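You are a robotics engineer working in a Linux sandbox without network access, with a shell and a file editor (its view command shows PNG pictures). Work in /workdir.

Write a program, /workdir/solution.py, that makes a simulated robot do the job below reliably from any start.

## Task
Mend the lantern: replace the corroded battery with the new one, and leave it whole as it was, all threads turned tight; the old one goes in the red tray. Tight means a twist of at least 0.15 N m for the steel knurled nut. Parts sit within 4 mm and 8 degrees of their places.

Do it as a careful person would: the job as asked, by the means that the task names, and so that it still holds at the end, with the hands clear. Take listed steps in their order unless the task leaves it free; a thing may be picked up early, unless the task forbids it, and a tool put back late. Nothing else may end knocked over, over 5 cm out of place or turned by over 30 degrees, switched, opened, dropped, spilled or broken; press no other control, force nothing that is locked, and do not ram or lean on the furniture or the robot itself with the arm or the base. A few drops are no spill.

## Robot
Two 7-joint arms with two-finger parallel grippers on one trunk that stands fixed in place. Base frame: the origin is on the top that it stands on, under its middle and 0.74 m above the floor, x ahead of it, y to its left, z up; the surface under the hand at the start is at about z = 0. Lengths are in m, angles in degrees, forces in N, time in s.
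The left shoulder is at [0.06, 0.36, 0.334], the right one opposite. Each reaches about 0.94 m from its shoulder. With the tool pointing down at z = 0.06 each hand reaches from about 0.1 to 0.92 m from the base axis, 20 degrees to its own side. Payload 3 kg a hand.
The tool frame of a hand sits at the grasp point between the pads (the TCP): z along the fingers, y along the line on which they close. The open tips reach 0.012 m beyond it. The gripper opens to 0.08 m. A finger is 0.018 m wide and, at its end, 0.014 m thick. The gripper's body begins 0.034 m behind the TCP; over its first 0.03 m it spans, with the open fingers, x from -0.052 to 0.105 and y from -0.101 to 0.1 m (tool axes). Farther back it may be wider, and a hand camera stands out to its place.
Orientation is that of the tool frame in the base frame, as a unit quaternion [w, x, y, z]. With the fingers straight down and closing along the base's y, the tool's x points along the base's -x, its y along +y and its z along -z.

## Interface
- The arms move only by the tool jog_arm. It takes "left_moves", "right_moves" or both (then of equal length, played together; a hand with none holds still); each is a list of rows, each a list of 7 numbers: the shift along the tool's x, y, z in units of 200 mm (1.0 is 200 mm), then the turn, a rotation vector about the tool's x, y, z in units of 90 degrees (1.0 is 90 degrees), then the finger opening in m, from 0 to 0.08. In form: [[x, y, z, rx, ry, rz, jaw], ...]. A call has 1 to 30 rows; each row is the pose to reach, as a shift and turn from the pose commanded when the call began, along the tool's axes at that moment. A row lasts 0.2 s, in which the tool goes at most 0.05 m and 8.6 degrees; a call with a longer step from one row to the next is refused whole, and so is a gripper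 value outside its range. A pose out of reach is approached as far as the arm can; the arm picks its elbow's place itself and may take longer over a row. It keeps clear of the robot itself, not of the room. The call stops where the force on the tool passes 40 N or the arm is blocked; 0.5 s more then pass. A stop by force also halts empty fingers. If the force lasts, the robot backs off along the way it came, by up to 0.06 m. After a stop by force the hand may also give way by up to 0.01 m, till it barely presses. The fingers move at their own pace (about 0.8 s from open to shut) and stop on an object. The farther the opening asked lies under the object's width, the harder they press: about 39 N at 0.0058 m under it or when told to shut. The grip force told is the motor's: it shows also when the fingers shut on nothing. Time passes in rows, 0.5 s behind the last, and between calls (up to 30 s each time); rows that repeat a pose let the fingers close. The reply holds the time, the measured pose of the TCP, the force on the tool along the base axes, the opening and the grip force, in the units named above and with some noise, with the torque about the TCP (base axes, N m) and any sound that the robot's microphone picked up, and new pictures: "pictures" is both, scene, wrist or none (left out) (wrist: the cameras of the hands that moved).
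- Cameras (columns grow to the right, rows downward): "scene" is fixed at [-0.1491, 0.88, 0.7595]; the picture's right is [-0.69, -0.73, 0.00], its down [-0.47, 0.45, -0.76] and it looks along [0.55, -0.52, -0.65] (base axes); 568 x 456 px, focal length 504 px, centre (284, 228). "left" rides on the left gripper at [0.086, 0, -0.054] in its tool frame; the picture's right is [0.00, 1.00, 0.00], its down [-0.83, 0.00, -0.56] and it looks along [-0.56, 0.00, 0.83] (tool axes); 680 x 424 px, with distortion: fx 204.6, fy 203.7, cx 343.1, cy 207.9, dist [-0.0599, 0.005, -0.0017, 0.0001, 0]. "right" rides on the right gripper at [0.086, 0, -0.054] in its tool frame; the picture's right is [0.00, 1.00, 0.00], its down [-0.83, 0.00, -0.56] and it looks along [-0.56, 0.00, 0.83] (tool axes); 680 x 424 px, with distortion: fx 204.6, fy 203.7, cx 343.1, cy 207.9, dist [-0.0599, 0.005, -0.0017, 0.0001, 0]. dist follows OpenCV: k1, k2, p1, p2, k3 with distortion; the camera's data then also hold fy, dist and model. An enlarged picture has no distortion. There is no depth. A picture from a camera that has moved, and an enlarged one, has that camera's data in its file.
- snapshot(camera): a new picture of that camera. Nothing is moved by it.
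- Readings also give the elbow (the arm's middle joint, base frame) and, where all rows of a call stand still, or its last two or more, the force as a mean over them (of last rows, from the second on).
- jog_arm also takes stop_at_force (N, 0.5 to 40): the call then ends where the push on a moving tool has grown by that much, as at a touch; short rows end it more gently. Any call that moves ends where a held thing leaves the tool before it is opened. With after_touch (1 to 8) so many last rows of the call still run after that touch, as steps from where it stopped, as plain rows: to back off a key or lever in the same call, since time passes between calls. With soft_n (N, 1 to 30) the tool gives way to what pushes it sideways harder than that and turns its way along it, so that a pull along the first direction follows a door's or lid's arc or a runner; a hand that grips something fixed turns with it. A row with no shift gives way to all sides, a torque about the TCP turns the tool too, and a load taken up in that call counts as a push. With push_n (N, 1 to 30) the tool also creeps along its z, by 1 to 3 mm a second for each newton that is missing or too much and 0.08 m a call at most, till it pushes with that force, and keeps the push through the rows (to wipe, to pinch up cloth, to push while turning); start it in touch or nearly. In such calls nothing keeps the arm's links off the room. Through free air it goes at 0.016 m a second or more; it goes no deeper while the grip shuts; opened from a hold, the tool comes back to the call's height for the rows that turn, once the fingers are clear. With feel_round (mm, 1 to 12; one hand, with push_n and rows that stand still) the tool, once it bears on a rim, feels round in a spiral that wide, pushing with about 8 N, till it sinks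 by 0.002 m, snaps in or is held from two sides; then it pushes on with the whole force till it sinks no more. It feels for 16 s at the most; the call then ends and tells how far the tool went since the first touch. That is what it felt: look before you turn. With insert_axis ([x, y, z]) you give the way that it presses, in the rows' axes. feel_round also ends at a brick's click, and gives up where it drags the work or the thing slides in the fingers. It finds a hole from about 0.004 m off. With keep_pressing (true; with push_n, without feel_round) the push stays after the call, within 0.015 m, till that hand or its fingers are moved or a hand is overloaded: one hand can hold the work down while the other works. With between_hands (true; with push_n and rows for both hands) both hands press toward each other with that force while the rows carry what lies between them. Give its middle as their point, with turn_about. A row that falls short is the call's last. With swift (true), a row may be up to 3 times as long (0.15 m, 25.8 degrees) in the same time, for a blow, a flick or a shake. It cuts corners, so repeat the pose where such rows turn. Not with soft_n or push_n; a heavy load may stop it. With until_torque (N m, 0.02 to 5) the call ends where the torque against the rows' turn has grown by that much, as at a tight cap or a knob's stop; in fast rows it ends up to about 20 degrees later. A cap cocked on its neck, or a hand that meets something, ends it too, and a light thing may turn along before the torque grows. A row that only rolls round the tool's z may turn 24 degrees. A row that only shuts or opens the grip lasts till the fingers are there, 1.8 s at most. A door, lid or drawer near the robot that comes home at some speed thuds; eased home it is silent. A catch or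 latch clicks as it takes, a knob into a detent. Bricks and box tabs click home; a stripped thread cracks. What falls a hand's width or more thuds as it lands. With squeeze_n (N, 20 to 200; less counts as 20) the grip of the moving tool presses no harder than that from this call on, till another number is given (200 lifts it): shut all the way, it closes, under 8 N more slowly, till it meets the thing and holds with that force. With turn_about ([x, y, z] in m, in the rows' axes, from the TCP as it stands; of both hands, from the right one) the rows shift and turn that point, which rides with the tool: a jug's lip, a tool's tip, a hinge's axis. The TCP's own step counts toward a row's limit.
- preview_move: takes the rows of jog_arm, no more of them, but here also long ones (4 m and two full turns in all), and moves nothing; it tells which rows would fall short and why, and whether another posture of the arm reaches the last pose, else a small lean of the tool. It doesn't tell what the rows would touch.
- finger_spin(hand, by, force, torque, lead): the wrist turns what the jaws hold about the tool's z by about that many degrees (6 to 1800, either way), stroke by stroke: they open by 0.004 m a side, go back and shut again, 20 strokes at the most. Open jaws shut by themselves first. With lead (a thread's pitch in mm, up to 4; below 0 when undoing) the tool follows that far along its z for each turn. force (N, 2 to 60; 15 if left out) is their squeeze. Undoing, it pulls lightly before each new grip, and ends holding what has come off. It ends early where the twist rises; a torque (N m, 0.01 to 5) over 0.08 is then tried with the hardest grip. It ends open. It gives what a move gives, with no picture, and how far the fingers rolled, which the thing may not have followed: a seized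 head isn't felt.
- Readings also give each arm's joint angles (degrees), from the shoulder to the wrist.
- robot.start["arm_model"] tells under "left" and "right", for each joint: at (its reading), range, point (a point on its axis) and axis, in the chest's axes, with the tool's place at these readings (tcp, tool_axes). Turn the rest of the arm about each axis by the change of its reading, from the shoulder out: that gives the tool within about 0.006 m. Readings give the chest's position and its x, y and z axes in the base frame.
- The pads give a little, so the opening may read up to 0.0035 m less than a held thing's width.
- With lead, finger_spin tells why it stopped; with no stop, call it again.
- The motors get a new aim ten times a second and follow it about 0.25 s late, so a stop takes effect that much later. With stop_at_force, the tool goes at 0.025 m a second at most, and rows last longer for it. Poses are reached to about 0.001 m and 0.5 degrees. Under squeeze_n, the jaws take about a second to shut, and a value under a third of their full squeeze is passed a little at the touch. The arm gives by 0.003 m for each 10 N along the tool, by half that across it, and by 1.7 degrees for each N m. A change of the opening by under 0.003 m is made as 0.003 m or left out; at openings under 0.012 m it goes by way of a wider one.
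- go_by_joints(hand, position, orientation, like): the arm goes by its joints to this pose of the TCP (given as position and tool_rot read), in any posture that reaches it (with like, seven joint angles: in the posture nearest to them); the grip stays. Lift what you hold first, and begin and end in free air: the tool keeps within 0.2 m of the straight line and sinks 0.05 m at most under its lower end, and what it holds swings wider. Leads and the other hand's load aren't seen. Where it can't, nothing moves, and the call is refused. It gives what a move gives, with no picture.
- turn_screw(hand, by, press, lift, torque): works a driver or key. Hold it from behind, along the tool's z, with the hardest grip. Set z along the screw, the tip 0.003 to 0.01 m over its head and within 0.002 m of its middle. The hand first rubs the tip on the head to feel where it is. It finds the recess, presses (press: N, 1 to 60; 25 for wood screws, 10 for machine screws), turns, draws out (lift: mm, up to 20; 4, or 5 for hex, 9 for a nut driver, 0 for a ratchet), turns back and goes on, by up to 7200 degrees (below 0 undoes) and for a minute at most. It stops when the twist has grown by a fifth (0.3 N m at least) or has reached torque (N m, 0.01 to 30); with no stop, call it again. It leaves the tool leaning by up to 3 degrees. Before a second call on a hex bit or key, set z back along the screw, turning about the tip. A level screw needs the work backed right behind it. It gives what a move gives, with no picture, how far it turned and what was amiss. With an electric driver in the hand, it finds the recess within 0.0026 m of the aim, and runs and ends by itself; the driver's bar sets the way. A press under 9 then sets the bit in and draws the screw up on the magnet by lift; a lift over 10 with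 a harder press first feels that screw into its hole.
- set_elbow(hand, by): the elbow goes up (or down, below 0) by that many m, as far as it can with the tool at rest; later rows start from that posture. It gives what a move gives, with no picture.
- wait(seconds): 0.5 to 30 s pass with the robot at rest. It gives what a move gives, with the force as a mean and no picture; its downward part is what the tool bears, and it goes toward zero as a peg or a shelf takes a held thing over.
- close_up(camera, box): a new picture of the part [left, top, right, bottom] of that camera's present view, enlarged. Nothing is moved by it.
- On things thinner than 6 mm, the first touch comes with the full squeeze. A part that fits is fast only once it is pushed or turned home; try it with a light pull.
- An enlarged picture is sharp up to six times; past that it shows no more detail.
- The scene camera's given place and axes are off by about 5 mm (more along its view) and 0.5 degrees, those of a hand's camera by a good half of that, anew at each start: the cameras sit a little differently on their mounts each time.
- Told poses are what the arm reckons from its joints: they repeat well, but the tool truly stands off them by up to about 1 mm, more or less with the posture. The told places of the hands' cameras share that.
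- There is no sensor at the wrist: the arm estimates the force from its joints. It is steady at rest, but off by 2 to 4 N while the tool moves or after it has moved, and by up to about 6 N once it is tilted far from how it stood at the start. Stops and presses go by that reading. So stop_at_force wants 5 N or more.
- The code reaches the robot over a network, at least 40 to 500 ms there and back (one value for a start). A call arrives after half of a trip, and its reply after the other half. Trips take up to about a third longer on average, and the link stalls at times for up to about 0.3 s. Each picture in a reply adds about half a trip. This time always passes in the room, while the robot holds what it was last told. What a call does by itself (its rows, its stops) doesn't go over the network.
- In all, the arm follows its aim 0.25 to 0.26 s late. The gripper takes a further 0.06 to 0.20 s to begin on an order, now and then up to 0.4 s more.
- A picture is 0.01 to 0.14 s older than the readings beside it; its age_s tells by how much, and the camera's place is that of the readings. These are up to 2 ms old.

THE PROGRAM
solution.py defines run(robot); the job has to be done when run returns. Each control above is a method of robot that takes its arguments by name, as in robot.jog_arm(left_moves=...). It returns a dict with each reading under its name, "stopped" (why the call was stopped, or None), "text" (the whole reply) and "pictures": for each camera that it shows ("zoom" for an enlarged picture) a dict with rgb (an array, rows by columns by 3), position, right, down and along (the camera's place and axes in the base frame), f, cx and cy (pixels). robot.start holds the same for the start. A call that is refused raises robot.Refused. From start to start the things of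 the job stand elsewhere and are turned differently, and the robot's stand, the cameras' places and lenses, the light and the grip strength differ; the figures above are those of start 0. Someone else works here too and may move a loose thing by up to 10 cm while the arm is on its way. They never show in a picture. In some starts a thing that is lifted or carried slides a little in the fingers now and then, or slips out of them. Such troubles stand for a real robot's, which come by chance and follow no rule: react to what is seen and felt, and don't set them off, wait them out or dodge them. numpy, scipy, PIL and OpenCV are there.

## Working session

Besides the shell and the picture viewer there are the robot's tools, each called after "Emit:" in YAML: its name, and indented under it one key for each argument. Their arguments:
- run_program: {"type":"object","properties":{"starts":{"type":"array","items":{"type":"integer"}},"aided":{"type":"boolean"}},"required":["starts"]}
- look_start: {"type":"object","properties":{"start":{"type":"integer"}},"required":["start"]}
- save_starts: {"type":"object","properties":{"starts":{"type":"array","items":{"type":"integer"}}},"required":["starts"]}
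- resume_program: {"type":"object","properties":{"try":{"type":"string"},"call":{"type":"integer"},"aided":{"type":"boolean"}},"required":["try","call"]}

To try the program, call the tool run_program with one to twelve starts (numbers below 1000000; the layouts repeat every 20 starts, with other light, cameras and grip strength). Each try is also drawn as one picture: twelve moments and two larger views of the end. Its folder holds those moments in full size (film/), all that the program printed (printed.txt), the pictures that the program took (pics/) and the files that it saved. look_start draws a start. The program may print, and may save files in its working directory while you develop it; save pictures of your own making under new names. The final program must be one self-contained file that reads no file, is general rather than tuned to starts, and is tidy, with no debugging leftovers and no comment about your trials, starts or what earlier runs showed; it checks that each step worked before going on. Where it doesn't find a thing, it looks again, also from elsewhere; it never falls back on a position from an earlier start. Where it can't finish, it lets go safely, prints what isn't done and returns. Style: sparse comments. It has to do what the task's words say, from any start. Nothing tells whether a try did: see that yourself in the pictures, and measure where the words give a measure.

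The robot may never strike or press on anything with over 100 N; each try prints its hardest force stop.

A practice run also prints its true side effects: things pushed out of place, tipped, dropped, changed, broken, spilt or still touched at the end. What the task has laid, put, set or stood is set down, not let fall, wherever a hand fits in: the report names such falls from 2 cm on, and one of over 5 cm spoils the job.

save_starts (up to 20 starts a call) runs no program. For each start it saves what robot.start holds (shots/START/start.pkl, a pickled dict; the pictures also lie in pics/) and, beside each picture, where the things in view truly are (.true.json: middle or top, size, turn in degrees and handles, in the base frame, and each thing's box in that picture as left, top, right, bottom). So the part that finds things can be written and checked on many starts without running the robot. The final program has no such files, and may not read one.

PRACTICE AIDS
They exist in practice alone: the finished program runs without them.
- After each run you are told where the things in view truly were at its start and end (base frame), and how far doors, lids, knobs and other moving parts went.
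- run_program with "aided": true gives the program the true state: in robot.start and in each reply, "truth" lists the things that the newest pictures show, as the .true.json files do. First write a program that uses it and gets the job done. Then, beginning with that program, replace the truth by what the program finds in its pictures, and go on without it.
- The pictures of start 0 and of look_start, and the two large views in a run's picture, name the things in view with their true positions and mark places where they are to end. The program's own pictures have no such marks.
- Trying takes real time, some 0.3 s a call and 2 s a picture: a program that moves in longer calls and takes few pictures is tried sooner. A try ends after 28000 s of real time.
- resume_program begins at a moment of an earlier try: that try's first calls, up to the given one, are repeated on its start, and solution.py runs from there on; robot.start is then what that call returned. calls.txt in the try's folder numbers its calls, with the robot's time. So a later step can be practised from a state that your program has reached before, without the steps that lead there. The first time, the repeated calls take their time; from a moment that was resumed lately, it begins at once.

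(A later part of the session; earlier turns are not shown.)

```bash
cd /workdir && cat src/look.py src/plan.py
```

```text
class Watcher(Scene):
    """Keeps the scene up to date with the left hand's camera."""
    HIGH = 0.33

    def __init__(self, robot):
        super().__init__(Arm(robot, 'left'))
        self.robot, self.lens = robot, Lens()
        self.wide = View(robot.start['pictures']['left'], self.lens)
        self.eye = self.arm.tool.inverse() @ self.wide.told
        self.foot = self.arm.shoulder * [1, 1, 0]
        self.area = self.foot + [0.2, 0.05, 0]

    def picture(self, *things):
        """The hand camera's view, enlarged on the things if any are given."""
        hand = [(hand_shape(self.arm.width), self.arm.tool)]
        if not things:
            return View(self.robot.snapshot(camera='left')['pictures']['left'], self.lens, hand)
        self.wide.told, size = self.arm.tool @ self.eye, self.wide.size
        uv = np.clip(self.wide.project(np.vstack([pose.place(shape.corners) for shape, pose in things])), 0, size)
        half = size * np.clip(np.max((np.ptp(uv, axis=0) + 40) / size), 0.2, 0.95) / 2
        middle = np.clip((uv.min(0) + uv.max(0)) / 2, half, size - half)
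        box = np.concatenate([middle - half, middle + half]).round().astype(int).tolist()
        return View(self.robot.close_up(camera='left', box=box)['pictures']['zoom'], self.lens, hand)

    def clear_right_arm(self):
        Arm(self.robot, 'right').go(Pose([0.36, -0.42, 0.42], down(0)), arc=True)

    def rise(self):
        self.arm.go(self.arm.aim.at_least(self.HIGH))

    def look_from(self, tool, *things):
        self.arm.unwind(140)
        self.arm.go(self.arm.aim.at_least(self.HIGH), tool, arc=True)
        return self.picture(*things)

    def survey(self):
        stands = ((0.28, 0.22, 30, 25), (0.3, -0.06, -15, 25), (0.3, -0.3, 50, 0), (0.48, 0.04, -175, 0), (0.3, 0.33, -100, 0))
        views = [self.look_from(Pose(self.foot + [x, y, self.HIGH], down(yaw, pitch))) for x, y, yaw, pitch in stands]
        ground = grid(self.area + [0.04, 0, 0], (0.15, 0.3), 0.005, 0.0)
        self.lens.cast = np.nanmedian([lookup(chroma(v.smooth), v.project(ground), np.nan) for v in views], (0, 1, 2)) - BENCH
        for part in (self.body, self.new, self.tray):
            found = self.candidates(part, views[:2], self.area, (0.2, 0.33), part.rests[:1])
            if found and found[0][1] > 0.4:
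                self.put(part, found[0][2])
            else:
                self.find(part)
            if part is self.body:
                self.put_lantern(fit(self.whole, part.pose, views, reach=0.006, calibrate=True)[0])
        self.bench = Bench(views, self.arm.shoulder, self.robot.start['chest position'], self.things())

    def looks_of(self, part):
        """The part's shape with all that is mounted on it, and the other things."""
        along = [self.body, *self.mounted] if part is self.body else [part]
        return joined(*along) if along[1:] else part.shape, self.things(*along)

    def unclaimed(self, part, places):
        """Whether the places are clear of the part's twin: the other nut or the other battery."""
        twins = np.reshape([other.middle for other in self.parts if other.shape is part.shape and other is not part], (-1, 3))
        return np.all(np.linalg.norm((places[..., None, :] - twins)[..., :2], axis=-1) > max(0.017, part.shape.radius / 2), -1)

    def judged(self, part, guesses, views, doubt=FLAT):
        shape, others = self.looks_of(part)
        found = sorted((judge(shape, guess, views, others, doubt) for guess in guesses), key=itemgetter(0), reverse=True)
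        return [(score, share, pose) for score, share, pose in found if self.unclaimed(part, pose.place(shape.middle))]

    def candidates(self, part, views, centre, half, rests, ledges=()):
        def odds(ledge, places):
            return self.unclaimed(part, places) * (self.bench.odds(places, ledge, views) if self.bench else 1)

        shape, others = self.looks_of(part)
        ledges = (0, *ledges) if self.bench and part.grip else (0,)
        guesses = [(score - 0.1 * k, guess) for rest, ledge in product(rests, ledges) for k, (score, guess)
                   in enumerate(search(shape, rest.raised(ledge), views, centre, half, others, part.period, partial(odds, ledge)))]
        return self.judged(part, [guess for _, guess in sorted(guesses, key=itemgetter(0))[-12:]], views)

    def look_round(self, centre, half, height):
        """Views from three sides on a patch of the bench."""
        views, thing = [], (Shape([('casing', box(half * 1000, half * 1000, (0, height * 1000)))]), Pose(centre * [1, 1, 0]))
        for yaw in np.clip(heading(centre - self.foot), -60, 100) + np.array([-170, -50, 70]):
            away = centre - self.foot - turn('z', yaw)[:, 0] * 0.07
            way = turn('z', np.clip(heading(away), -60, 100))[:, 0]
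            distance = np.clip(np.hypot(*away[:2]), 0.3, 0.48 / max(way[0], 0.8))
            views.append(self.look_from(Pose(self.foot + way * distance + UP * self.HIGH, down(yaw)), thing))
        return views

    def examine(self, part, guess):
        """Whether close views show the part near the guess, at rest, on clutter or leaning; if so, note how it lies."""
        shape, nothing = self.looks_of(part)[0], [(0, 0, guess)]
        place = guess.place(shape.middle)
        views = self.look_round(place, 0.9 * shape.radius, place[2] + shape.radius)
        found = self.candidates(part, views, place, (0.025, 0.025), part.rests, np.linspace(0.01, 0.03, 9))
        score, share, pose = (found or nothing)[0]
        if share < 0.55 and part.grip:
            askew = (self.judged(part, search_askew(shape, views, place), views, FREE) or nothing)[0]
            if askew[0] > max(0.3, 1.3 * score):
                score, share, pose = askew
        if share < 0.45 or score < 0.2:
            return False
        if part is self.old and np.mean([view.depth_of_colour(pose.place(shape.cloud)) for view in views]) > 0.45:
            return False
        if self.bench:
            self.bench.level_under(shape, pose)
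        self.put(part, pose)
        return True

    def check(self, part):
        if not self.examine(part, part.pose):
            self.lose(part)

    def find(self, part):
        """Look for a part from above: ever farther round its last place, and round the lantern."""
        last, lantern = (thing.middle if thing.pose else self.area for thing in (part, self.body))
        tried = []
        for centre, half in ((last, 0.13), (last, 0.2), (last, 0.35), (lantern, 0.13)):
            views, before = self.look_round(centre, half, 0.1), len(tried)
            for _, _, guess in self.candidates(part, views, centre, (half, half), part.rests, [0.018]):
                place, count = guess.place(part.shape.middle), len(tried) - before
                if count == 0 or count < 3 and all(np.linalg.norm(place - other) > 0.03 for other in tried):
                    tried.append(place)
                    if self.examine(part, guess):
                        return
        raise Trouble(f'the {part.name} is nowhere to be seen')

    def watch(self):
        """Notice if the bare bench shows where a thing should stand."""
        view = self.picture()
        for part in (self.new, self.tray, self.hood):
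            if part not in self.mounted and part.stands:
                points = part.shape.from_above(part.pose)[0]
                shown = view.inside(view.project(points)) & view.unhidden(points, self.things(part))
                if shown.mean() > 0.5 and lookup(view.bare, view.project(points[shown])).mean() > 0.5:
                    self.lose(part)

    def fit_lantern(self, view, *guesses):
        shell = [part for part in (self.hood, self.handle) if part in self.mounted]
        shape = joined(self.body, *shell) if shell else BODY
        others = self.things(self.body, *shell)
        guesses = guesses or (self.body.pose, aligned(shape, self.body.pose, [view], others))
        pose, share = best_fit(shape, guesses, view, others=others)
        if share < 0.35:
            self.lose(self.body)
        self.put_lantern(pose)

    def see(self, part):
        """Measure the part's place anew, from near by."""
        on_lantern = part is self.body or part in self.mounted
        view = self.picture((part.shape, part.pose), *[(BODY, self.body.pose)] * on_lantern)
        if on_lantern:
            self.fit_lantern(view)
        if part is not self.body:
            others = self.things(part)
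            pose, share = best_fit(part.shape, (part.pose, aligned(part.shape, part.pose, [view], others)), view, others=others)
            if share < 0.4:
                self.lose(part)
            self.put(part, pose)
        if part is self.new and part.pose.R[2, 2] > 0.9:
            part.pose = max((part.pose @ standing(0, 0, 0, yaw) for yaw in range(0, 360, 90)),
                            key=lambda pose: likeness(BATTERY.from_above(pose), [view])[0])

    def see_on_studs(self, part):
        """Whether a part that fell is on the lantern, at its seat or stuck above it."""
        seat = self.seat(part)
        view = self.picture((part.shape, seat), (BODY, self.body.pose))
        guesses = [seat.raised(height) for height in np.arange(0, min(STUD_TOP - seat.p[2], 0.075) + 0.004, 0.006)]
        pose, share = best_fit(part.shape, guesses, view, STUCK, self.things(part))
        if share > 0.45:
            part.pose = pose
        return share > 0.45


def cramp(room):
    return np.where(room < 0.002, np.inf, 1000 * np.maximum(0.03 - room, 0) ** 2 + 5 * (room < 0.003))


def cheapest(options, finish):
    """Options are (cost, ...), and finish gives (further cost, ...) for one; returns the least sum with what goes with it."""
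    best = (np.inf,)
    for cost, *option in sorted(options, key=itemgetter(0)):
        if cost >= best[0]:
            break
        further, *result = finish(*option)
        best = min(best, (cost + further, *result), key=itemgetter(0))
    return best


def best_of(costs, poses):
    return (costs.min(), poses[costs.argmin()]) if len(costs) else (np.inf, None)


def chosen(best, complaint):
    if best[0] == np.inf:
        raise Trouble(complaint)
    return best[1] if len(best) == 2 else best[1:]


class Scene:
    """What is known of the things, and the choice of places and grips with room for the arm."""

    def __init__(self, arm):
        self.arm, self.bench = arm, None
        self.tried, self.kept_free, self.missing = [], [], []
        sides = [(0, 90), (90, 90), (0, 180)]
        self.body = Part('lantern', BODY)
        self.carrying = [Grip(UP * 0.162, down(90, pitch), 0.016, pitch / 5000 + (pitch < 25), 0.022) for pitch in range(15, 46, 5)]
        self.old, self.new = (
            Part(name, BATTERY, 360, (0, 0.005), Grip(UP * 0.0995, down(0), 0.047), sides[:2],
                 [('x', 47, (0, 0, 50), (0, 15, 42)), ('y', 47, (0, 0, 50), (15, 0, 42))])
            for name in ('corroded battery', 'new battery'))
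        self.bridge = Part('contact bridge', BRIDGE, 180, (0, 0.105), Grip(UP * 0.0145, down(0), 0.0194), sides,
                           [('y', 19.4, (0, 0, 6), (38, 0, 6)), ('z', 12, (0, 0, 6), (38, 4, 0))])
        self.hood = Part('hood', HOOD, 180, (0, 0.078), Grip(UP * 0.04, down(0), 0.058), sides,
                         [('y', 58, (0, 0, 23.5), (44, 0, 15)), ('z', 47, (0, 0, 23.5), (46, 22, 0))])
        self.handle = Part('handle', HANDLE, 180, (0, 0.125), Grip(UP * 0.038, down(90), 0.016),
                           [(0, 140), (58.5, 87), (-58.5, 87), (0, 180)],
                           [('x', 16, (0, 0, 37), (0, 30, 0)), ('y', 23.7, (0, 0, 3), (42, 0, 0))])
        self.nuts = [Part('nut', NUT, 20, (x * STUD / 1000, 0.131), Grip(UP * 0.016, down(0), 0.0215, play=0.0075),
                          [(0, 90), (0, 180)], [('y', 21.5, (0, 0, 7.5), (0, 0, 3.5), 6), ('z', 14, (0, 0, 7), (0, 0, 0), 6)])
                     for x in (-1, 1)]
        self.tray = Part('red tray', TRAY, 90)
        self.mounted = [self.old, self.bridge, self.hood, self.handle, *self.nuts]
        self.parts = [self.body, *self.mounted, self.new, self.tray]
        self.whole = joined(self.body, self.hood, self.handle, *self.nuts)

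    def things(self, *without):
        return [(HOLLOW_TRAY if part is self.tray else part.shape, part.pose)
                for part in self.parts if part.pose and part not in without]

    def put_lantern(self, pose):
        for part in self.mounted:
            part.pose = pose @ (self.body.pose.inverse() @ part.pose if part.pose else part.seat)
        self.body.pose = pose

    def put(self, part, pose):
        if part is self.body:
            self.put_lantern(pose)
        else:
            part.pose = max(part.alike(pose), key=lambda alike: np.vdot(alike.R, (part.pose or pose).R))

    def lose(self, part, why='is not where it was'):
        self.missing.append(part)
        raise Trouble(f'the {part.name} {why}')

    def seat(self, part):
        return (self.body.pose @ part.seat).raised(part.proud)

    def seated(self, part):
        off = self.seat(part).inverse() @ part.pose
        return part in self.mounted and np.linalg.norm(off.p) < 0.0035 and off.R[2, 2] > 0.998

    def in_tray(self, part):
        return np.abs(self.tray.pose.local(part.middle)[:2]).max() < 0.045

    def room(self, *without):
        return self.bench.room(self.things(*without))

    def handy(self, p):
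        """Whether the arm works there without stretching low or coming close to the trunk."""
        away = p - self.arm.shoulder
        return (p[..., 1] > 0.08) & (heading(away) > -50) & (np.linalg.norm(away[..., :2], axis=-1) < 0.5)

    def effort(self, gap, tool, opening, spare=0.004):
        """The cost of bringing the tool there: cramped, unhandy, tried before, or out of reach."""
        way = (tool, tool.backed(HOVER))
        cost = cramp(np.min([gap(self.arm.underside(pose, opening)) for pose in way], 0))
        cost += ~self.handy(tool.p)
        for other in self.tried:
            cost += (np.linalg.norm(tool.p - other.p, axis=-1) < 0.03) & (np.sum(tool.R * other.R, (-1, -2)) > 2.9)
        return np.where(np.all([self.arm.reaches(pose, spare) for pose in way], 0) & (cost < 8), cost, np.inf)

    def spots(self, gap, places, yaws, cloud, tools):
        """The poses on the places that have room for a cloud of points and for the tool's poses with it, and their costs."""
        spots = every(places[gap(places[:, None]) > 0.01], [turn('z', yaw) for yaw in yaws])
        spots = spots[np.all([self.arm.reaches(spots @ tool) for tool, _ in tools], 0)]
        costs = cramp(gap(spots.place(cloud)) - 0.004)
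        for tool, opening in tools:
            spots, costs = spots[costs < np.inf], costs[costs < np.inf]
            costs = np.maximum(costs, self.effort(gap, spots @ tool, opening, 0.008))
        return spots[costs < np.inf], costs[costs < np.inf]

    def parking(self, part, hold, to_go=np.inf):
        """A cost, and the part's pose as it is let go and as it then lies: in the open, and nearer to its plain grip."""
        gap = self.bench.room([*self.things(part), (FILLING, self.tray.pose), *self.kept_free])
        places = self.bench.cells[::2, ::2]
        places = places[self.handy(places)]

        def lay(release, rest, takings):
            spots, costs = self.spots(gap, places, range(0, 360, 20), rest.place(part.shape.cloud), [(release @ hold, hold.opening)])
            costs += 3 * np.sum((spots.p - self.body.pose.p) ** 2, 1) - 0.003 * np.sum((spots @ release).R * part.pose.R, (1, 2))
            cost, *spot = cheapest(takings, lambda grip: best_of(
                costs + self.effort(gap, spots @ rest @ grip, grip.opening, 0.008), spots))
            return cost - takings[0][0], [pose @ way for pose in spot for way in (release, rest)]

        nearer = [[taking for taking in takings if taking[0] < max(to_go, 1)] for takings in part.takings]
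        return cheapest([(cost + takings[0][0], release, rest, takings) for rest, takings in zip(part.rests, nearer) if takings
                         for cost, release in part.releases(rest, hold)], lay)

    def free_place(self, part, hold):
        return chosen(self.parking(part, hold), f'no free place for the {part.name}')

    def in_reach(self, part):
        """The best ways to lay hold of a part: cost, pose, grip, and the index of a grip that lifts it.

        A nut is taken to stand as suits the grip. A skewed grip only turns the part.
        """
        gap, options = self.room(part), []
        for skew in (0, 15, -15, 30, -30):
            for pose in part.alike(part.pose) if part in self.nuts else [part.pose]:
                costs = part.taking(pose) + part.to_go + (REGRASP + abs(skew) / 30) * bool(skew)
                grips = part.grips.skewed(part.shape, pose, skew) if skew else part.grips
                usable = (costs < np.inf) & (grips.opening < 0.08)
                tools = pose @ grips[usable]
                costs[usable] += self.effort(gap, tools, grips.opening[usable]) - np.sum(tools.R * self.arm.tool.R, (1, 2)) / 400
                if skew:
                    swung = (pose.place(part.shape.cloud) - tools.origin) @ turn('z', -skew) + tools.origin
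                    costs[usable] += 2 * (gap(swung) < 0.002)
                options += [(costs[k], pose, grips[k], None if skew else k) for k in foremost(np.where(usable, costs, np.inf), grips, 8)]
            options = sorted(options, key=itemgetter(0))[:8]
            if options and options[0][0] < REGRASP or part in self.nuts and abs(part.pose.R[2, 2]) > 0.99:
                break
        return options

    def next_grip(self, part):
        """The grip that leads soonest to the plain one, and where it is to set the part down, if anywhere."""
        def finish(pose, grip, k):
            if k is None or k == 0 and part.stands:
                return 0.0, pose, grip if k is None else part.grip, None
            cost, *place = self.parking(part, grip, part.to_go[k])
            return max(cost + REGRASP - part.to_go[k], 0), pose, grip, *place
        cost, *best = cheapest(self.in_reach(part), finish)
        if cost == np.inf:
            self.lose(part, 'is out of reach')
        part.pose, grip, place = best
        return grip, place

    def lantern_grip(self, *poses):
        gap = self.room(self.body, *self.mounted)
        return chosen(cheapest([(grip.cost, grip) for grip in self.carrying],
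                               lambda grip: (max(self.effort(gap, pose @ grip, grip.opening) for pose in poses), grip)),
                      'no grip on the lantern is in reach')

    def lantern_place(self, hold, loose, aside):
        """A place with a free way there and room round a loose part; unless aside, the upright hand reaches all of the lantern."""
        gap, start = self.room(self.body, *self.mounted), self.body.pose
        tools = [(hold, hold.opening)]
        if not aside:
            tools += [(part.seat @ part.grip, part.grip.opening) for part in (self.old, self.handle)]
            tools += [(nut.seat @ nut.grip.turned(side * STROKE), nut.grip.opening) for nut in self.nuts for side in (-1, 1)]
        places = grid(start.p + [-0.08 if aside else 0.08, 0, 0], (0.14, 0.2), 0.01, 0.0).reshape(-1, 3)
        spots, costs = self.spots(gap, places, start.yaw + np.arange(-60, 61, 10), self.whole.cloud, tools)
        beside = np.linalg.norm((spots.place(BODY.cloud) - loose.middle)[..., :2], axis=-1).min(-1)
        costs += np.linalg.norm(spots.p - start.p, axis=1) + 0.0005 * np.abs(wrap(heading(spots.R[..., 0]) - start.yaw))
        costs += 50 * np.maximum((0.25 if aside else 0.12) - beside, 0) ** 2
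        for drag in () if aside else (-15, -30, -45):  # tightening the nuts turns the lantern that way
            costs += 30 * np.maximum(0.01 - gap(spots.turned(drag).place(BODY.cloud)), 0)

        def finish(pose):
            way = np.array([gap((tool @ hold.inverse()).place(self.whole.cloud))
                            for tool in self.arm.steps([start @ hold, pose @ hold], 0.015)]).clip(0.003)
            return np.mean(cramp(way)) + cramp(2 * way.min()) + 3 * (way.min() == 0.003), pose
        return chosen(cheapest([(costs[k], spots[k]) for k in costs.argsort()[:600]], finish), 'no free place for the lantern')

    def tray_place(self, part, hold):
        """The old battery's pose as it is let go in the tray, leaning no more than reach demands, and as it then stands."""
        gap = self.room(part)
        places = every(self.tray.pose.place(grid((0, 0), (0.02, 0.02), 0.01, 0.004).reshape(-1, 3)), [np.eye(3)])
        outward = turn('z', heading(self.tray.pose.p - self.arm.shoulder))[:, 1]

        def finish(lean, yaw):
            release = part.shape.lying(spin(outward * np.radians(lean)) @ turn('z', yaw))
            cost, place = best_of(self.effort(gap, places @ release @ hold, hold.opening, 0.008)
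                                  + np.linalg.norm(places.p - self.tray.pose.p, axis=1), places)
            return cost, place @ release, place @ standing(*release.p[:2], 0, yaw)
        return chosen(cheapest([(0.01 * lean + 0.0001 * abs(wrap(yaw - part.pose.yaw)), lean, yaw)
                                for lean, yaw in product(range(0, 17, 2), range(0, 360, 15))], finish),
                      'the tray is out of reach')
```

```bash
cd /workdir && cat src/parts.py src/bench.py src/x12.py story.sh tn.sh
```

```text
STUD, STUD_TOP, CLEAR = 43, 0.147, 0.162
THREAD, LEAD = 2160, 0.001
STROKE, GAIN = 40, 77.5
HOVER, PUSH = 0.06, 0.0105
REGRASP = 3
PROBES = [turn('z', 360 * k / n)[:, 0] * radius for radius, n in ((0.0009, 6), (0.0018, 12), (0.003, 12)) for k in range(n)]


def holes(colour, radius, *heights, xs=(-STUD, STUD)):
    return [(colour, ring(x, radius, z)[::-1]) for x in xs for z in heights]


def lamp(*profile):
    return lathe(0, *profile)[:, [0, 2, 1]] * [1, -1, 1] + [0, 0, 40.4]


BATTERY = Shape([('casing', box(23.45, 23.45, (0, 100), 1.9)), *[('steel', lathe(x, (3, 100), (3, 104.9))) for x in (-13, 13)]],
                [('red', patch((-21.1, -5), 19.1, 100))])
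BODY = Shape([('orange', box(51.35, 28.75, (0, 78))), ('orange', lamp((23, 28.75), (37, 60.9))),
              ('dark', lamp((39.3, 60.9), (39.3, 74.9))),
              *[('steel', lathe(x, (2.95, 78), (2.95, 145.9), (2.45, 146.7))) for x in (-STUD, STUD)]],
             [('dark', patch((-24.4, 24.4), 24.4, 78)), ('red', patch((-37.8, -27.8), 20, 78))])
BRIDGE = Shape([('green', box(48.6, 10.05, (0, 12)))],
               holes('green', 3.6, 0, 12) + holes('green', 4.6, 12, xs=(-13, 13))
               + [('copper', patch(x, 4.1, 12)) for x in ((-39.1, -17.9), (17.9, 39.1))])
HOOD = Shape([('orange', box(52.75, 28.85, (0, 47)))], [*holes('orange', 4.25, 47), ('orange', patch((-50.15, 50.15), 26.25, 0)[::-1])])
HANDLE = Shape([('dark', box(51.8, 11.85, (0, 6))), ('dark', box(6.5, 39.5, (0, 6))),
                *[('dark', box(6.5, y, (6, 31))) for y in ((32.7, 39.5), (-39.5, -32.7))],
                ('dark', box(7.75, 41.8, (30.3, 43.9), 3.2))], holes('dark', 3.5, 0, 6))
NUT = Shape([('steel', lathe(0, (10.55, 2.65), (10.55, 14))), ('steel', lathe(0, (6, 0), (6, 2.65)))],
            holes('steel', 3.05, 0, 14, xs=(0,)))
TRAY = Shape([('red', np.vstack([box(65, 58, (0, 30)), box(58, 65, (0, 30)), box(63, 63, (0, 30))]))])
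HOLLOW_TRAY = Shape([('red', box(62, 62, (0, 4)))]
                    + [('red', box((59, 65), 63, (0, 30)) @ turn('z', yaw)) for yaw in range(0, 360, 90)])
FILLING = Shape([('casing', box(42, 42, (0, 110)))])


@lru_cache
def joined(*parts):
    def moved(items, part):
        return [(colour, points + part.seat.p * 1000) for colour, points in items]
    return Shape([item for part in parts for item in moved(part.shape.pieces, part)])


def hand_shape(opening):
    y = opening * 500
    pad = box(9.5, (y, y + 14.5), (-9, 12))
    knuckle = np.vstack([box(9.5, (y + 4, y + 14.5), (-9, -8)), box(11, (y + 12, y + 26), (-24, -22))])
    root = box(12, (y + 2, y + 27), (-38, -23))
    fingers = [piece * [1, side, 1] for piece in (pad, knuckle, root) for side in (1, -1)]
    return Shape([('casing', piece) for piece in (*fingers, box((-30, 22), 100, (-90, -36)))])


def plates(*items):
    """Points on level plates, each given by its centre, half sizes and height."""
    spaced = [[np.linspace(c - h, c + h, int(h / 0.011) + 2) for c, h in zip(centre, half)] + [[z]] for centre, half, z in items]
    return np.vstack([np.stack(np.meshgrid(*axes), -1).reshape(-1, 3) for axes in spaced])


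FINGER = plates(((0, 0.007), (0.009, 0.007), 0.012), ((0, 0.017), (0.009, 0.009), -0.01))
PALM = plates(((0, 0), (0.027, 0.103), -0.035), ((-0.04, 0), (0.012, 0.018), -0.044), ((0.083, 0), (0.023, 0.02), -0.053),
              ((0.11, 0), (0.008, 0.02), -0.088), *[((-0.04, 0.04), (0.03, 0.03), z) for z in (-0.118, -0.138)],
              *[((0, 0), (half, half), z) for half, z in ((0.045, -0.09), (0.045, -0.12), (0.06, -0.16), (0.06, -0.2), (0.07, -0.24))])
HAND = np.vstack([FINGER, FINGER * [1, -1, 1], PALM])
OPENS = np.outer(np.repeat([0.5, -0.5, 0], [len(FINGER), len(FINGER), len(PALM)]), [0, 1, 0])


def hand_points(opening):
    """The hand's underside in the tool frame."""
    return HAND + np.multiply.outer(opening, OPENS)


def strain(tool, opening):
    """The cost of a leaning hand; without bound where it would meet the bench."""
    lean, lowest = lean_of(tool.R), tool.place(hand_points(opening))[..., 2].min(-1)
    return np.where((lean < 1.1) & (lowest > 0.002), 0.3 * lean ** 2 + 2 * lean ** 4, np.inf)


def between_fingers(shape, tool):
    """How far the shape reaches up between the fingers, and how wide it is there."""
    across, aside, deep = np.moveaxis(tool.local(shape.cloud), -1, 0)
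    return -deep.min(-1), 2 * np.max(np.abs(aside) * (np.abs(across) < 0.014) * (deep < 0.016), -1)


class Grip(Pose):
    """The tool's pose on a part, the width between the pads there, and the cost of so poor a hold; or a stack of grips."""

    def __init__(self, p, R, width, cost=0.0, play=0.012):
        super().__init__(p, R)
        self.fields = [self.p, R, *np.broadcast_arrays(width, cost, play, self.p[..., 0])[:3]]
        self.width, self.cost, self.play = self.fields[2:]
        self.opening = self.width + self.play

    def __getitem__(self, index):
        return Grip(*[field[index] for field in self.fields])

    def skewed(self, shape, pose, skew):
        """Turned about the upright and opened wider: as the fingers shut, they turn the part after them."""
        tool = pose.inverse() @ (pose @ self).turned(skew)
        return Grip(tool.p, tool.R, np.maximum(between_fingers(shape, tool)[1], self.width), play=0.008)


def foremost(costs, grips, count):
    """The indices of the cheapest grips, one for each direction."""
    order = np.argsort(costs)[:np.sum(costs < np.inf)]
    return order[np.sort(np.unique(grips.R[order].round(3) + 0, axis=0, return_index=True)[1])[:count]]


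def pinches(shape, play, axis, width, middle, span, aside=0):
    """Grips from all round that close along the axis: on the middle, moved by up to span, and aside on the pads (mm)."""
    y = np.eye(3)['xyz'.index(axis)]
    ways = [turn(axis, angle) @ np.roll(y, 1) for angle in range(0, 360, 10)]
    offsets = list(product(*[np.unique(np.linspace(-half, half, 5 if half > 29 else 3)) for half in span]))
    on = every(np.add(middle, offsets) / 1000, [np.column_stack([np.cross(side, z), side, z]) for z in ways for side in (y, -y)])
    for across, back in product(sorted({0, -aside, aside}), (-0.008, 0.0, 0.004, 0.008)):
        cost = np.linalg.norm(on.p - shape.middle, axis=1) + 1500 * (back + 0.008) ** 2 + abs(across) / 20
        grips = Grip((on @ Pose([across / 1000, 0, -back])).p, on.R, width / 1000, cost, play)
        deep, wide = between_fingers(shape, grips)
        yield grips[(deep < 0.027) & (wide < grips.width + 0.004)]


class Part:
    """seat: its pose on the lantern; grip: the plain one, which mounts it; rests: the ways it lies, upright first."""

    def __init__(self, name, shape, period=360, seat=(0.0, 0.0), grip=None, rests=(), pinch=()):
        self.name, self.shape, self.period, self.grip, self.pinch = name, shape, period, grip, pinch
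        self.seat = standing(seat[0], 0, seat[1])
        self.rests = [shape.lying(turn('zy', angles)) for angles in ((0, 0), *rests)]
        self.pose, self.slack = None, 0.0

    @property
    def middle(self):
        return self.pose.place(self.shape.middle)

    @property
    def stands(self):
        return self.pose.R[2, 2] > 0.999 and self.pose.p[2] < 0.006

    @property
    def proud(self):
        """How far above its seat a nut stands, slack degrees from tight."""
        return np.clip(self.slack, 0, THREAD) / 360 * LEAD

    @cached_property
    def grips(self):
        stacks = [self.grip[None], *[grips for way in self.pinch for grips in pinches(self.shape, self.grip.play, *way)]]
        return Grip(*map(np.concatenate, zip(*[grips.fields for grips in stacks])))

    def alike(self, pose):
        return [pose @ standing(0, 0, 0, yaw) for yaw in range(0, 360, self.period)]

    def releases(self, rest, grip):
        """The ways to set it down at rest, as cost and pose: level, or tipped no farther than it will fall back."""
        R = rest.R @ grip.R
        axis, poses = np.cross(UP, R[..., 2]) / (np.sin(lean_of(R))[..., None] + 1e-6), []
        for tip in np.radians(np.arange(0, 51, 10)):
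            tipped = spin(axis * tip) @ rest.R
            pivot = self.shape.corners[np.argmin(tipped[..., 2, :] @ self.shape.corners.T, -1)]
            poses.append(Pose(rest.place(pivot) * [1, 1, 0], tipped) @ Pose(-pivot))
        rising = np.cumprod(np.diff([(pose @ Pose(self.shape.middle)).p[..., 2] for pose in poses], axis=0) > 0, 0)
        rising[0], on_finger = 1, 1.5 * R[..., 2, 1] ** 2
        return [(np.where(rising[k], strain(pose @ grip, grip.opening) + on_finger + 0.3 * k, np.inf), pose)
                for k, pose in enumerate(poses[:-1])]

    def taking(self, pose):
        return strain(pose @ self.grips, self.grips.opening) + self.grips.cost

    @cached_property
    def to_go(self):
        """For each grip, the cost of setting down and taking anew till the plain grip is reached."""
        take = np.array([self.taking(rest) for rest in self.rests])
        leave = np.min([[cost for cost, _ in self.releases(rest, self.grips)] for rest in self.rests], 1)
        to_go = np.array([0] + [np.inf] * (take.shape[1] - 1))
        for _ in range(4):
            to_go[1:] = np.min(leave + REGRASP + np.min(take + to_go, 1)[:, None], 0)[1:]
        return to_go

    @cached_property
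    def takings(self):
        """For each rest, cost and grip of the best ways to take it up."""
        costs = [self.taking(rest) + self.to_go for rest in self.rests]
        return [[(cost[k], self.grips[k]) for k in foremost(cost, self.grips, 40)] for cost in costs]


class Bench:
    """Heights of all that stands on the bench, carved from where the pictures show its bare top."""
    CELL, LEVEL, LEVELS, LOW = 0.005, 0.01, 28, 0.075

    def __init__(self, views, shoulder, chest, known):
        self.cells = grid(shoulder[:2] + [0.3, 0.0], (0.36, 0.55), self.CELL, 0.0)
        self.height = np.full(self.cells.shape[:2], self.LEVELS * self.LEVEL, np.float32)
        for z in np.arange(self.LEVELS)[::-1] * self.LEVEL:
            self.height[np.max([lookup(v.bare, v.project(self.cells + UP * z)) for v in views], 0) > 0.55] = z
        explained = np.max([self.cover(*thing) for thing in known], 0) > 0
        near = ndimage.binary_dilation(explained, iterations=14)
        explained[near] |= ~np.any([v.unhidden(self.cells[near], known) for v in views], 0)
        self.height[ndimage.distance_transform_edt(~explained) < 4] = 0
        for column, radius, height in ((shoulder, 0.11, 0.01), (shoulder, 0.075, 0.28), (chest, 0.09, 0.08)):
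            self.height[np.linalg.norm((self.cells - column)[..., :2], axis=2) < radius] = height

    def index(self, points):
        return tuple(np.clip((points[..., k] - self.cells[0, 0, k]) / self.CELL + 0.5, 0, size - 1).astype(np.int32)
                     for k, size in enumerate(self.height.shape))

    def cover(self, shape, pose):
        height = np.zeros_like(self.height)
        for _, points in shape.pieces:
            corners = pose.place(points / 1000)
            piece = np.zeros_like(height)
            outline = cv2.convexHull(np.stack(self.index(corners)[::-1], -1).astype(np.int32))
            cv2.fillConvexPoly(piece, outline, float(corners[:, 2].max()))
            height = np.maximum(height, piece)
        return height

    def odds(self, places, ledge, views):
        """How likely a part shows at each place, lying ledge above the top: that takes low clutter under it."""
        rays = np.linspace(places, [[view.camera().p] for view in views], 16)[3:-3]
        shown = np.all(self.height[self.index(rays)] < rays[..., 2], 0).mean(0)
        clutter = ndimage.maximum_filter(self.height, 9 if ledge else 5)[self.index(places)]
        borne = (ledge <= clutter) & ((clutter < self.LOW) | (ledge == 0))
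        return shown * borne / (1 + (np.maximum(clutter, places[:, 2]) > 0.015))

    def level_under(self, shape, pose):
        """Carving makes clutter seem higher than it is; a part that lies on it shows its true height."""
        underside, low = pose.place(shape.corners)[:, 2].min(), (0 < self.height) & (self.height < self.LOW)
        if underside > 0.008:
            under = ndimage.binary_dilation(self.cover(shape, pose) * low, iterations=12, mask=low)
            self.height[under] = np.minimum(self.height[under], underside)

    def room(self, things):
        """A function that tells how near a set of points comes to anything as high as they."""
        height = np.max([self.height, *[self.cover(*thing) for thing in things]], 0)
        layers = [(height <= max(z - 0.002, 0)).astype(np.uint8) for z in np.arange(0, 0.3, 0.0025)]
        gaps = (np.minimum([cv2.distanceTransform(layer, cv2.DIST_L2, 5) for layer in layers], 40) - 0.5) * self.CELL

        def gap(points):
            level, (i, j) = np.clip(points[..., 2] / 0.0025, 0, len(layers) - 1).astype(np.int32), self.index(points)
            return gaps.take((level * gaps.shape[1] + i) * gaps.shape[2] + j).min(-1)
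        return gap


QUIET = True
RNG = np.random.default_rng()
DONE = []
def _leave(self, x, y, z):
    part = self.held; DONE.append(part)
    side = np.sign(x); want = self.body.pose.yaw + (0 if side > 0 else 180)
    flip = abs(wrap(want + 45)) > 90
    R = down(want + 180, -20) if flip else down(want, 20)
    def at(x, z): return Pose(self.body.pose.place([x, y, z + 0.007]) - R[:, 2] * 0.009, R)
    self.travel(at(x + side * 0.006, 0.19))
    self.arm.go(at(x + side * 0.006, z), step=0.004, stop_at_force=7)
    self.arm.go(at(x, z), step=0.002, stop_at_force=7)
    tr('DROP', part.name, np.array([x, y, z]))
    self.arm.grip(self.grip.opening)
    self.arm.go(self.arm.aim.backed(0.08), step=0.01)
    self.arm.grip(0.0)
    raise Trouble('slip')
def _case(self): return int(self.home.p[1] > 0.39)
_sd = Job.set_down
def _sd2(self, release, rest):
    if self.held is self.nuts[0] and not DONE and _case(self):
        _leave(self, -0.017, 0.002, 0.134)
    return _sd(self, release, rest)
Job.set_down = _sd2
_po = Job.put_on
def _po2(self, part):
    if part in self.nuts and not hasattr(part, 'once'):
        part.once = True
        if _case(self):
            if part is self.nuts[1]: _leave(self, 0.02, 0.023, 0.135)
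        elif part is self.nuts[1]: _leave(self, 0.017, -0.002, 0.134)
        else: _leave(self, -0.02, -0.023, 0.135)
    return _po(self, part)
Job.put_on = _po2
#!/bin/sh
# story.sh run_start : one line per drop
awk '/^  #/{n=substr($1,2)} /^DROP/{printf "\n#%s %s %s", n, substr($2,1,6), substr($0,index($0,"["))} /^    cands/&&/half 0.025/{match($0,/\[[^[]*\[[^]]*\]/); x=substr($0,RSTART+1,RLENGTH-1); gsub(/ +/," ",x); printf " {%s}", x} /^DRAG/{printf " DRAG"} /^    grip regrasp/{printf " G"} /^    grip skew/{printf " K"} /^MOVE_LANTERN/{printf " ML"} /fit .* see_on_studs/{printf " studs%s",$NF} /^!! Trouble/&&!/slip$/&&!/as it lay/{printf " !%s(%s)", n, substr($0,12,34)} /leant/{printf " LEANT"} END{print ""}' /workdir/runs/$1/trace.txt | cut -c1-${2:-330}
#!/bin/sh
# tn.sh run_start from to [width]
grep -v "T \(leaflet\|red bolt\|long\|blue\)" /workdir/runs/$1/trace.txt | awk -v a="$2" -v b="$3" '$1 ~ /^#[0-9]+$/ {n=substr($1,2)+0} n>=a && n<=b' | sed "s/stopped in row \([0-9]*\) (left hand): //; s/{'stop_at_force': \([0-9]*\)}/sf\1/; s/ tz [-0-9.]*//; s/the force on the tool changed/touch/" | cut -c1-${4:-170}
```

```bash
cd /workdir && ls runs | tail -80 | tr '\n' ' '; echo; grep -l see_on_studs runs/*/trace.txt | wc -l; for f in $(grep -l "fit .* see_on_studs" runs/0[2-4]*/trace.txt); do echo -n "$(basename $(dirname $f)): "; awk '/^SEE_ON_STUDS/{p=$2} /fit .* see_on_studs/{printf "%s=%s ", substr(p,1,4), $NF}' $f; echo; done | cut -c1-200
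```

```text
028_start151 029_start152 029_start153 029_start154 029_start155 029_start158 029_start159 030_start160 031_start161 031_start162 031_start163 031_start164 031_start165 031_start166 031_start167 031_start168 031_start169 031_start170 031_start171 031_start172 032_start161 033_start161 034_start158 034_start161 034_start168 034_start169 035_start173 035_start174 035_start175 035_start176 035_start177 035_start178 036_start179 036_start180 036_start192 036_start193 036_start194 036_start195 036_start196 036_start197 036_start198 036_start199 036_start200 036_start211 037_start195 037_start198 037_start201 037_start204 038_start204 039_start204 040_start204 041_start198 041_start204 041_start218 042_start221 042_start222 042_start223 042_start224 042_start225 042_start226 042_start227 042_start228 042_start229 042_start235 042_start238 042_start239 043_start230 043_start231 043_start232 043_start233 043_start234 043_start236 043_start237 043_start240 043_start242 043_start258 044_start230 044_start231 044_start232 044_start236 
31
020_start10: cont=0.98 
022_start101: hood=0.96 
022_start105: nut=0.40 
025_start132: hood=0.31 
025_start133: hood=0.27 hood=0.26 hood=0.26 hood=0.30 hood=0.28 hood=0.26 hood=0.31 hood=0.25 
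025_start134: nut=0.36 
025_start136: hood=0.22 hood=0.23 hood=0.23 
027_start133: cont=0.40 new=0.31 
027_start135: nut=0.24 
027_start137: hood=0.87 hood=0.29 new=0.27 
028_start144: cont=0.97 cont=0.99 
029_start152: hand=0.27 cont=0.98 corr=0.37 corr=0.35 corr=0.36 corr=0.33 corr=0.37 corr=0.38 corr=0.36 corr=0.34 corr=0.39 
029_start153: nut=0.91 cont=0.32 
029_start154: nut=0.40 hand=0.25 
029_start155: nut=0.32 hand=0.31 hood=0.87 corr=0.30 
029_start158: hand=0.98 corr=0.33 corr=0.33 corr=0.32 
031_start166: hand=0.96 
031_start167: corr=0.93 corr=0.90 
035_start173: hand=0.31 
035_start174: cont=0.33 nut=0.86 nut=0.93 
035_start175: hand=0.23 nut=0.83 nut=0.92 
035_start176: nut=0.94 nut=0.97 
035_start177: hood=0.95 hand=0.34 
035_start178: hand=0.28 hand=0.31 hand=0.34 hand=0.33 hand=0.33 hand=0.33 hand=0.33 hand=0.33 hand=0.33 
037_start204: nut=0.92 
042_start229: new=0.31 new=0.90 
043_start230: nut=0.11 
044_start230: nut=0.48 
044_start231: nut=0.26 nut=0.36 nut=0.35 nut=0.33 nut=0.31 nut=0.34 nut=0.31 nut=0.30 nut=0.33 nut=0.34 nut=0.35 nut=0.35 nut=0.33 nut=0.33 nut=0.36 nut=0.35 nut=0.33 nut=0.35 
044_start232: nut=0.50 
044_start236: nut=0.38 nut=0.34 nut=0.42 nut=0.40 nut=0.33 nut=0.53 
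```

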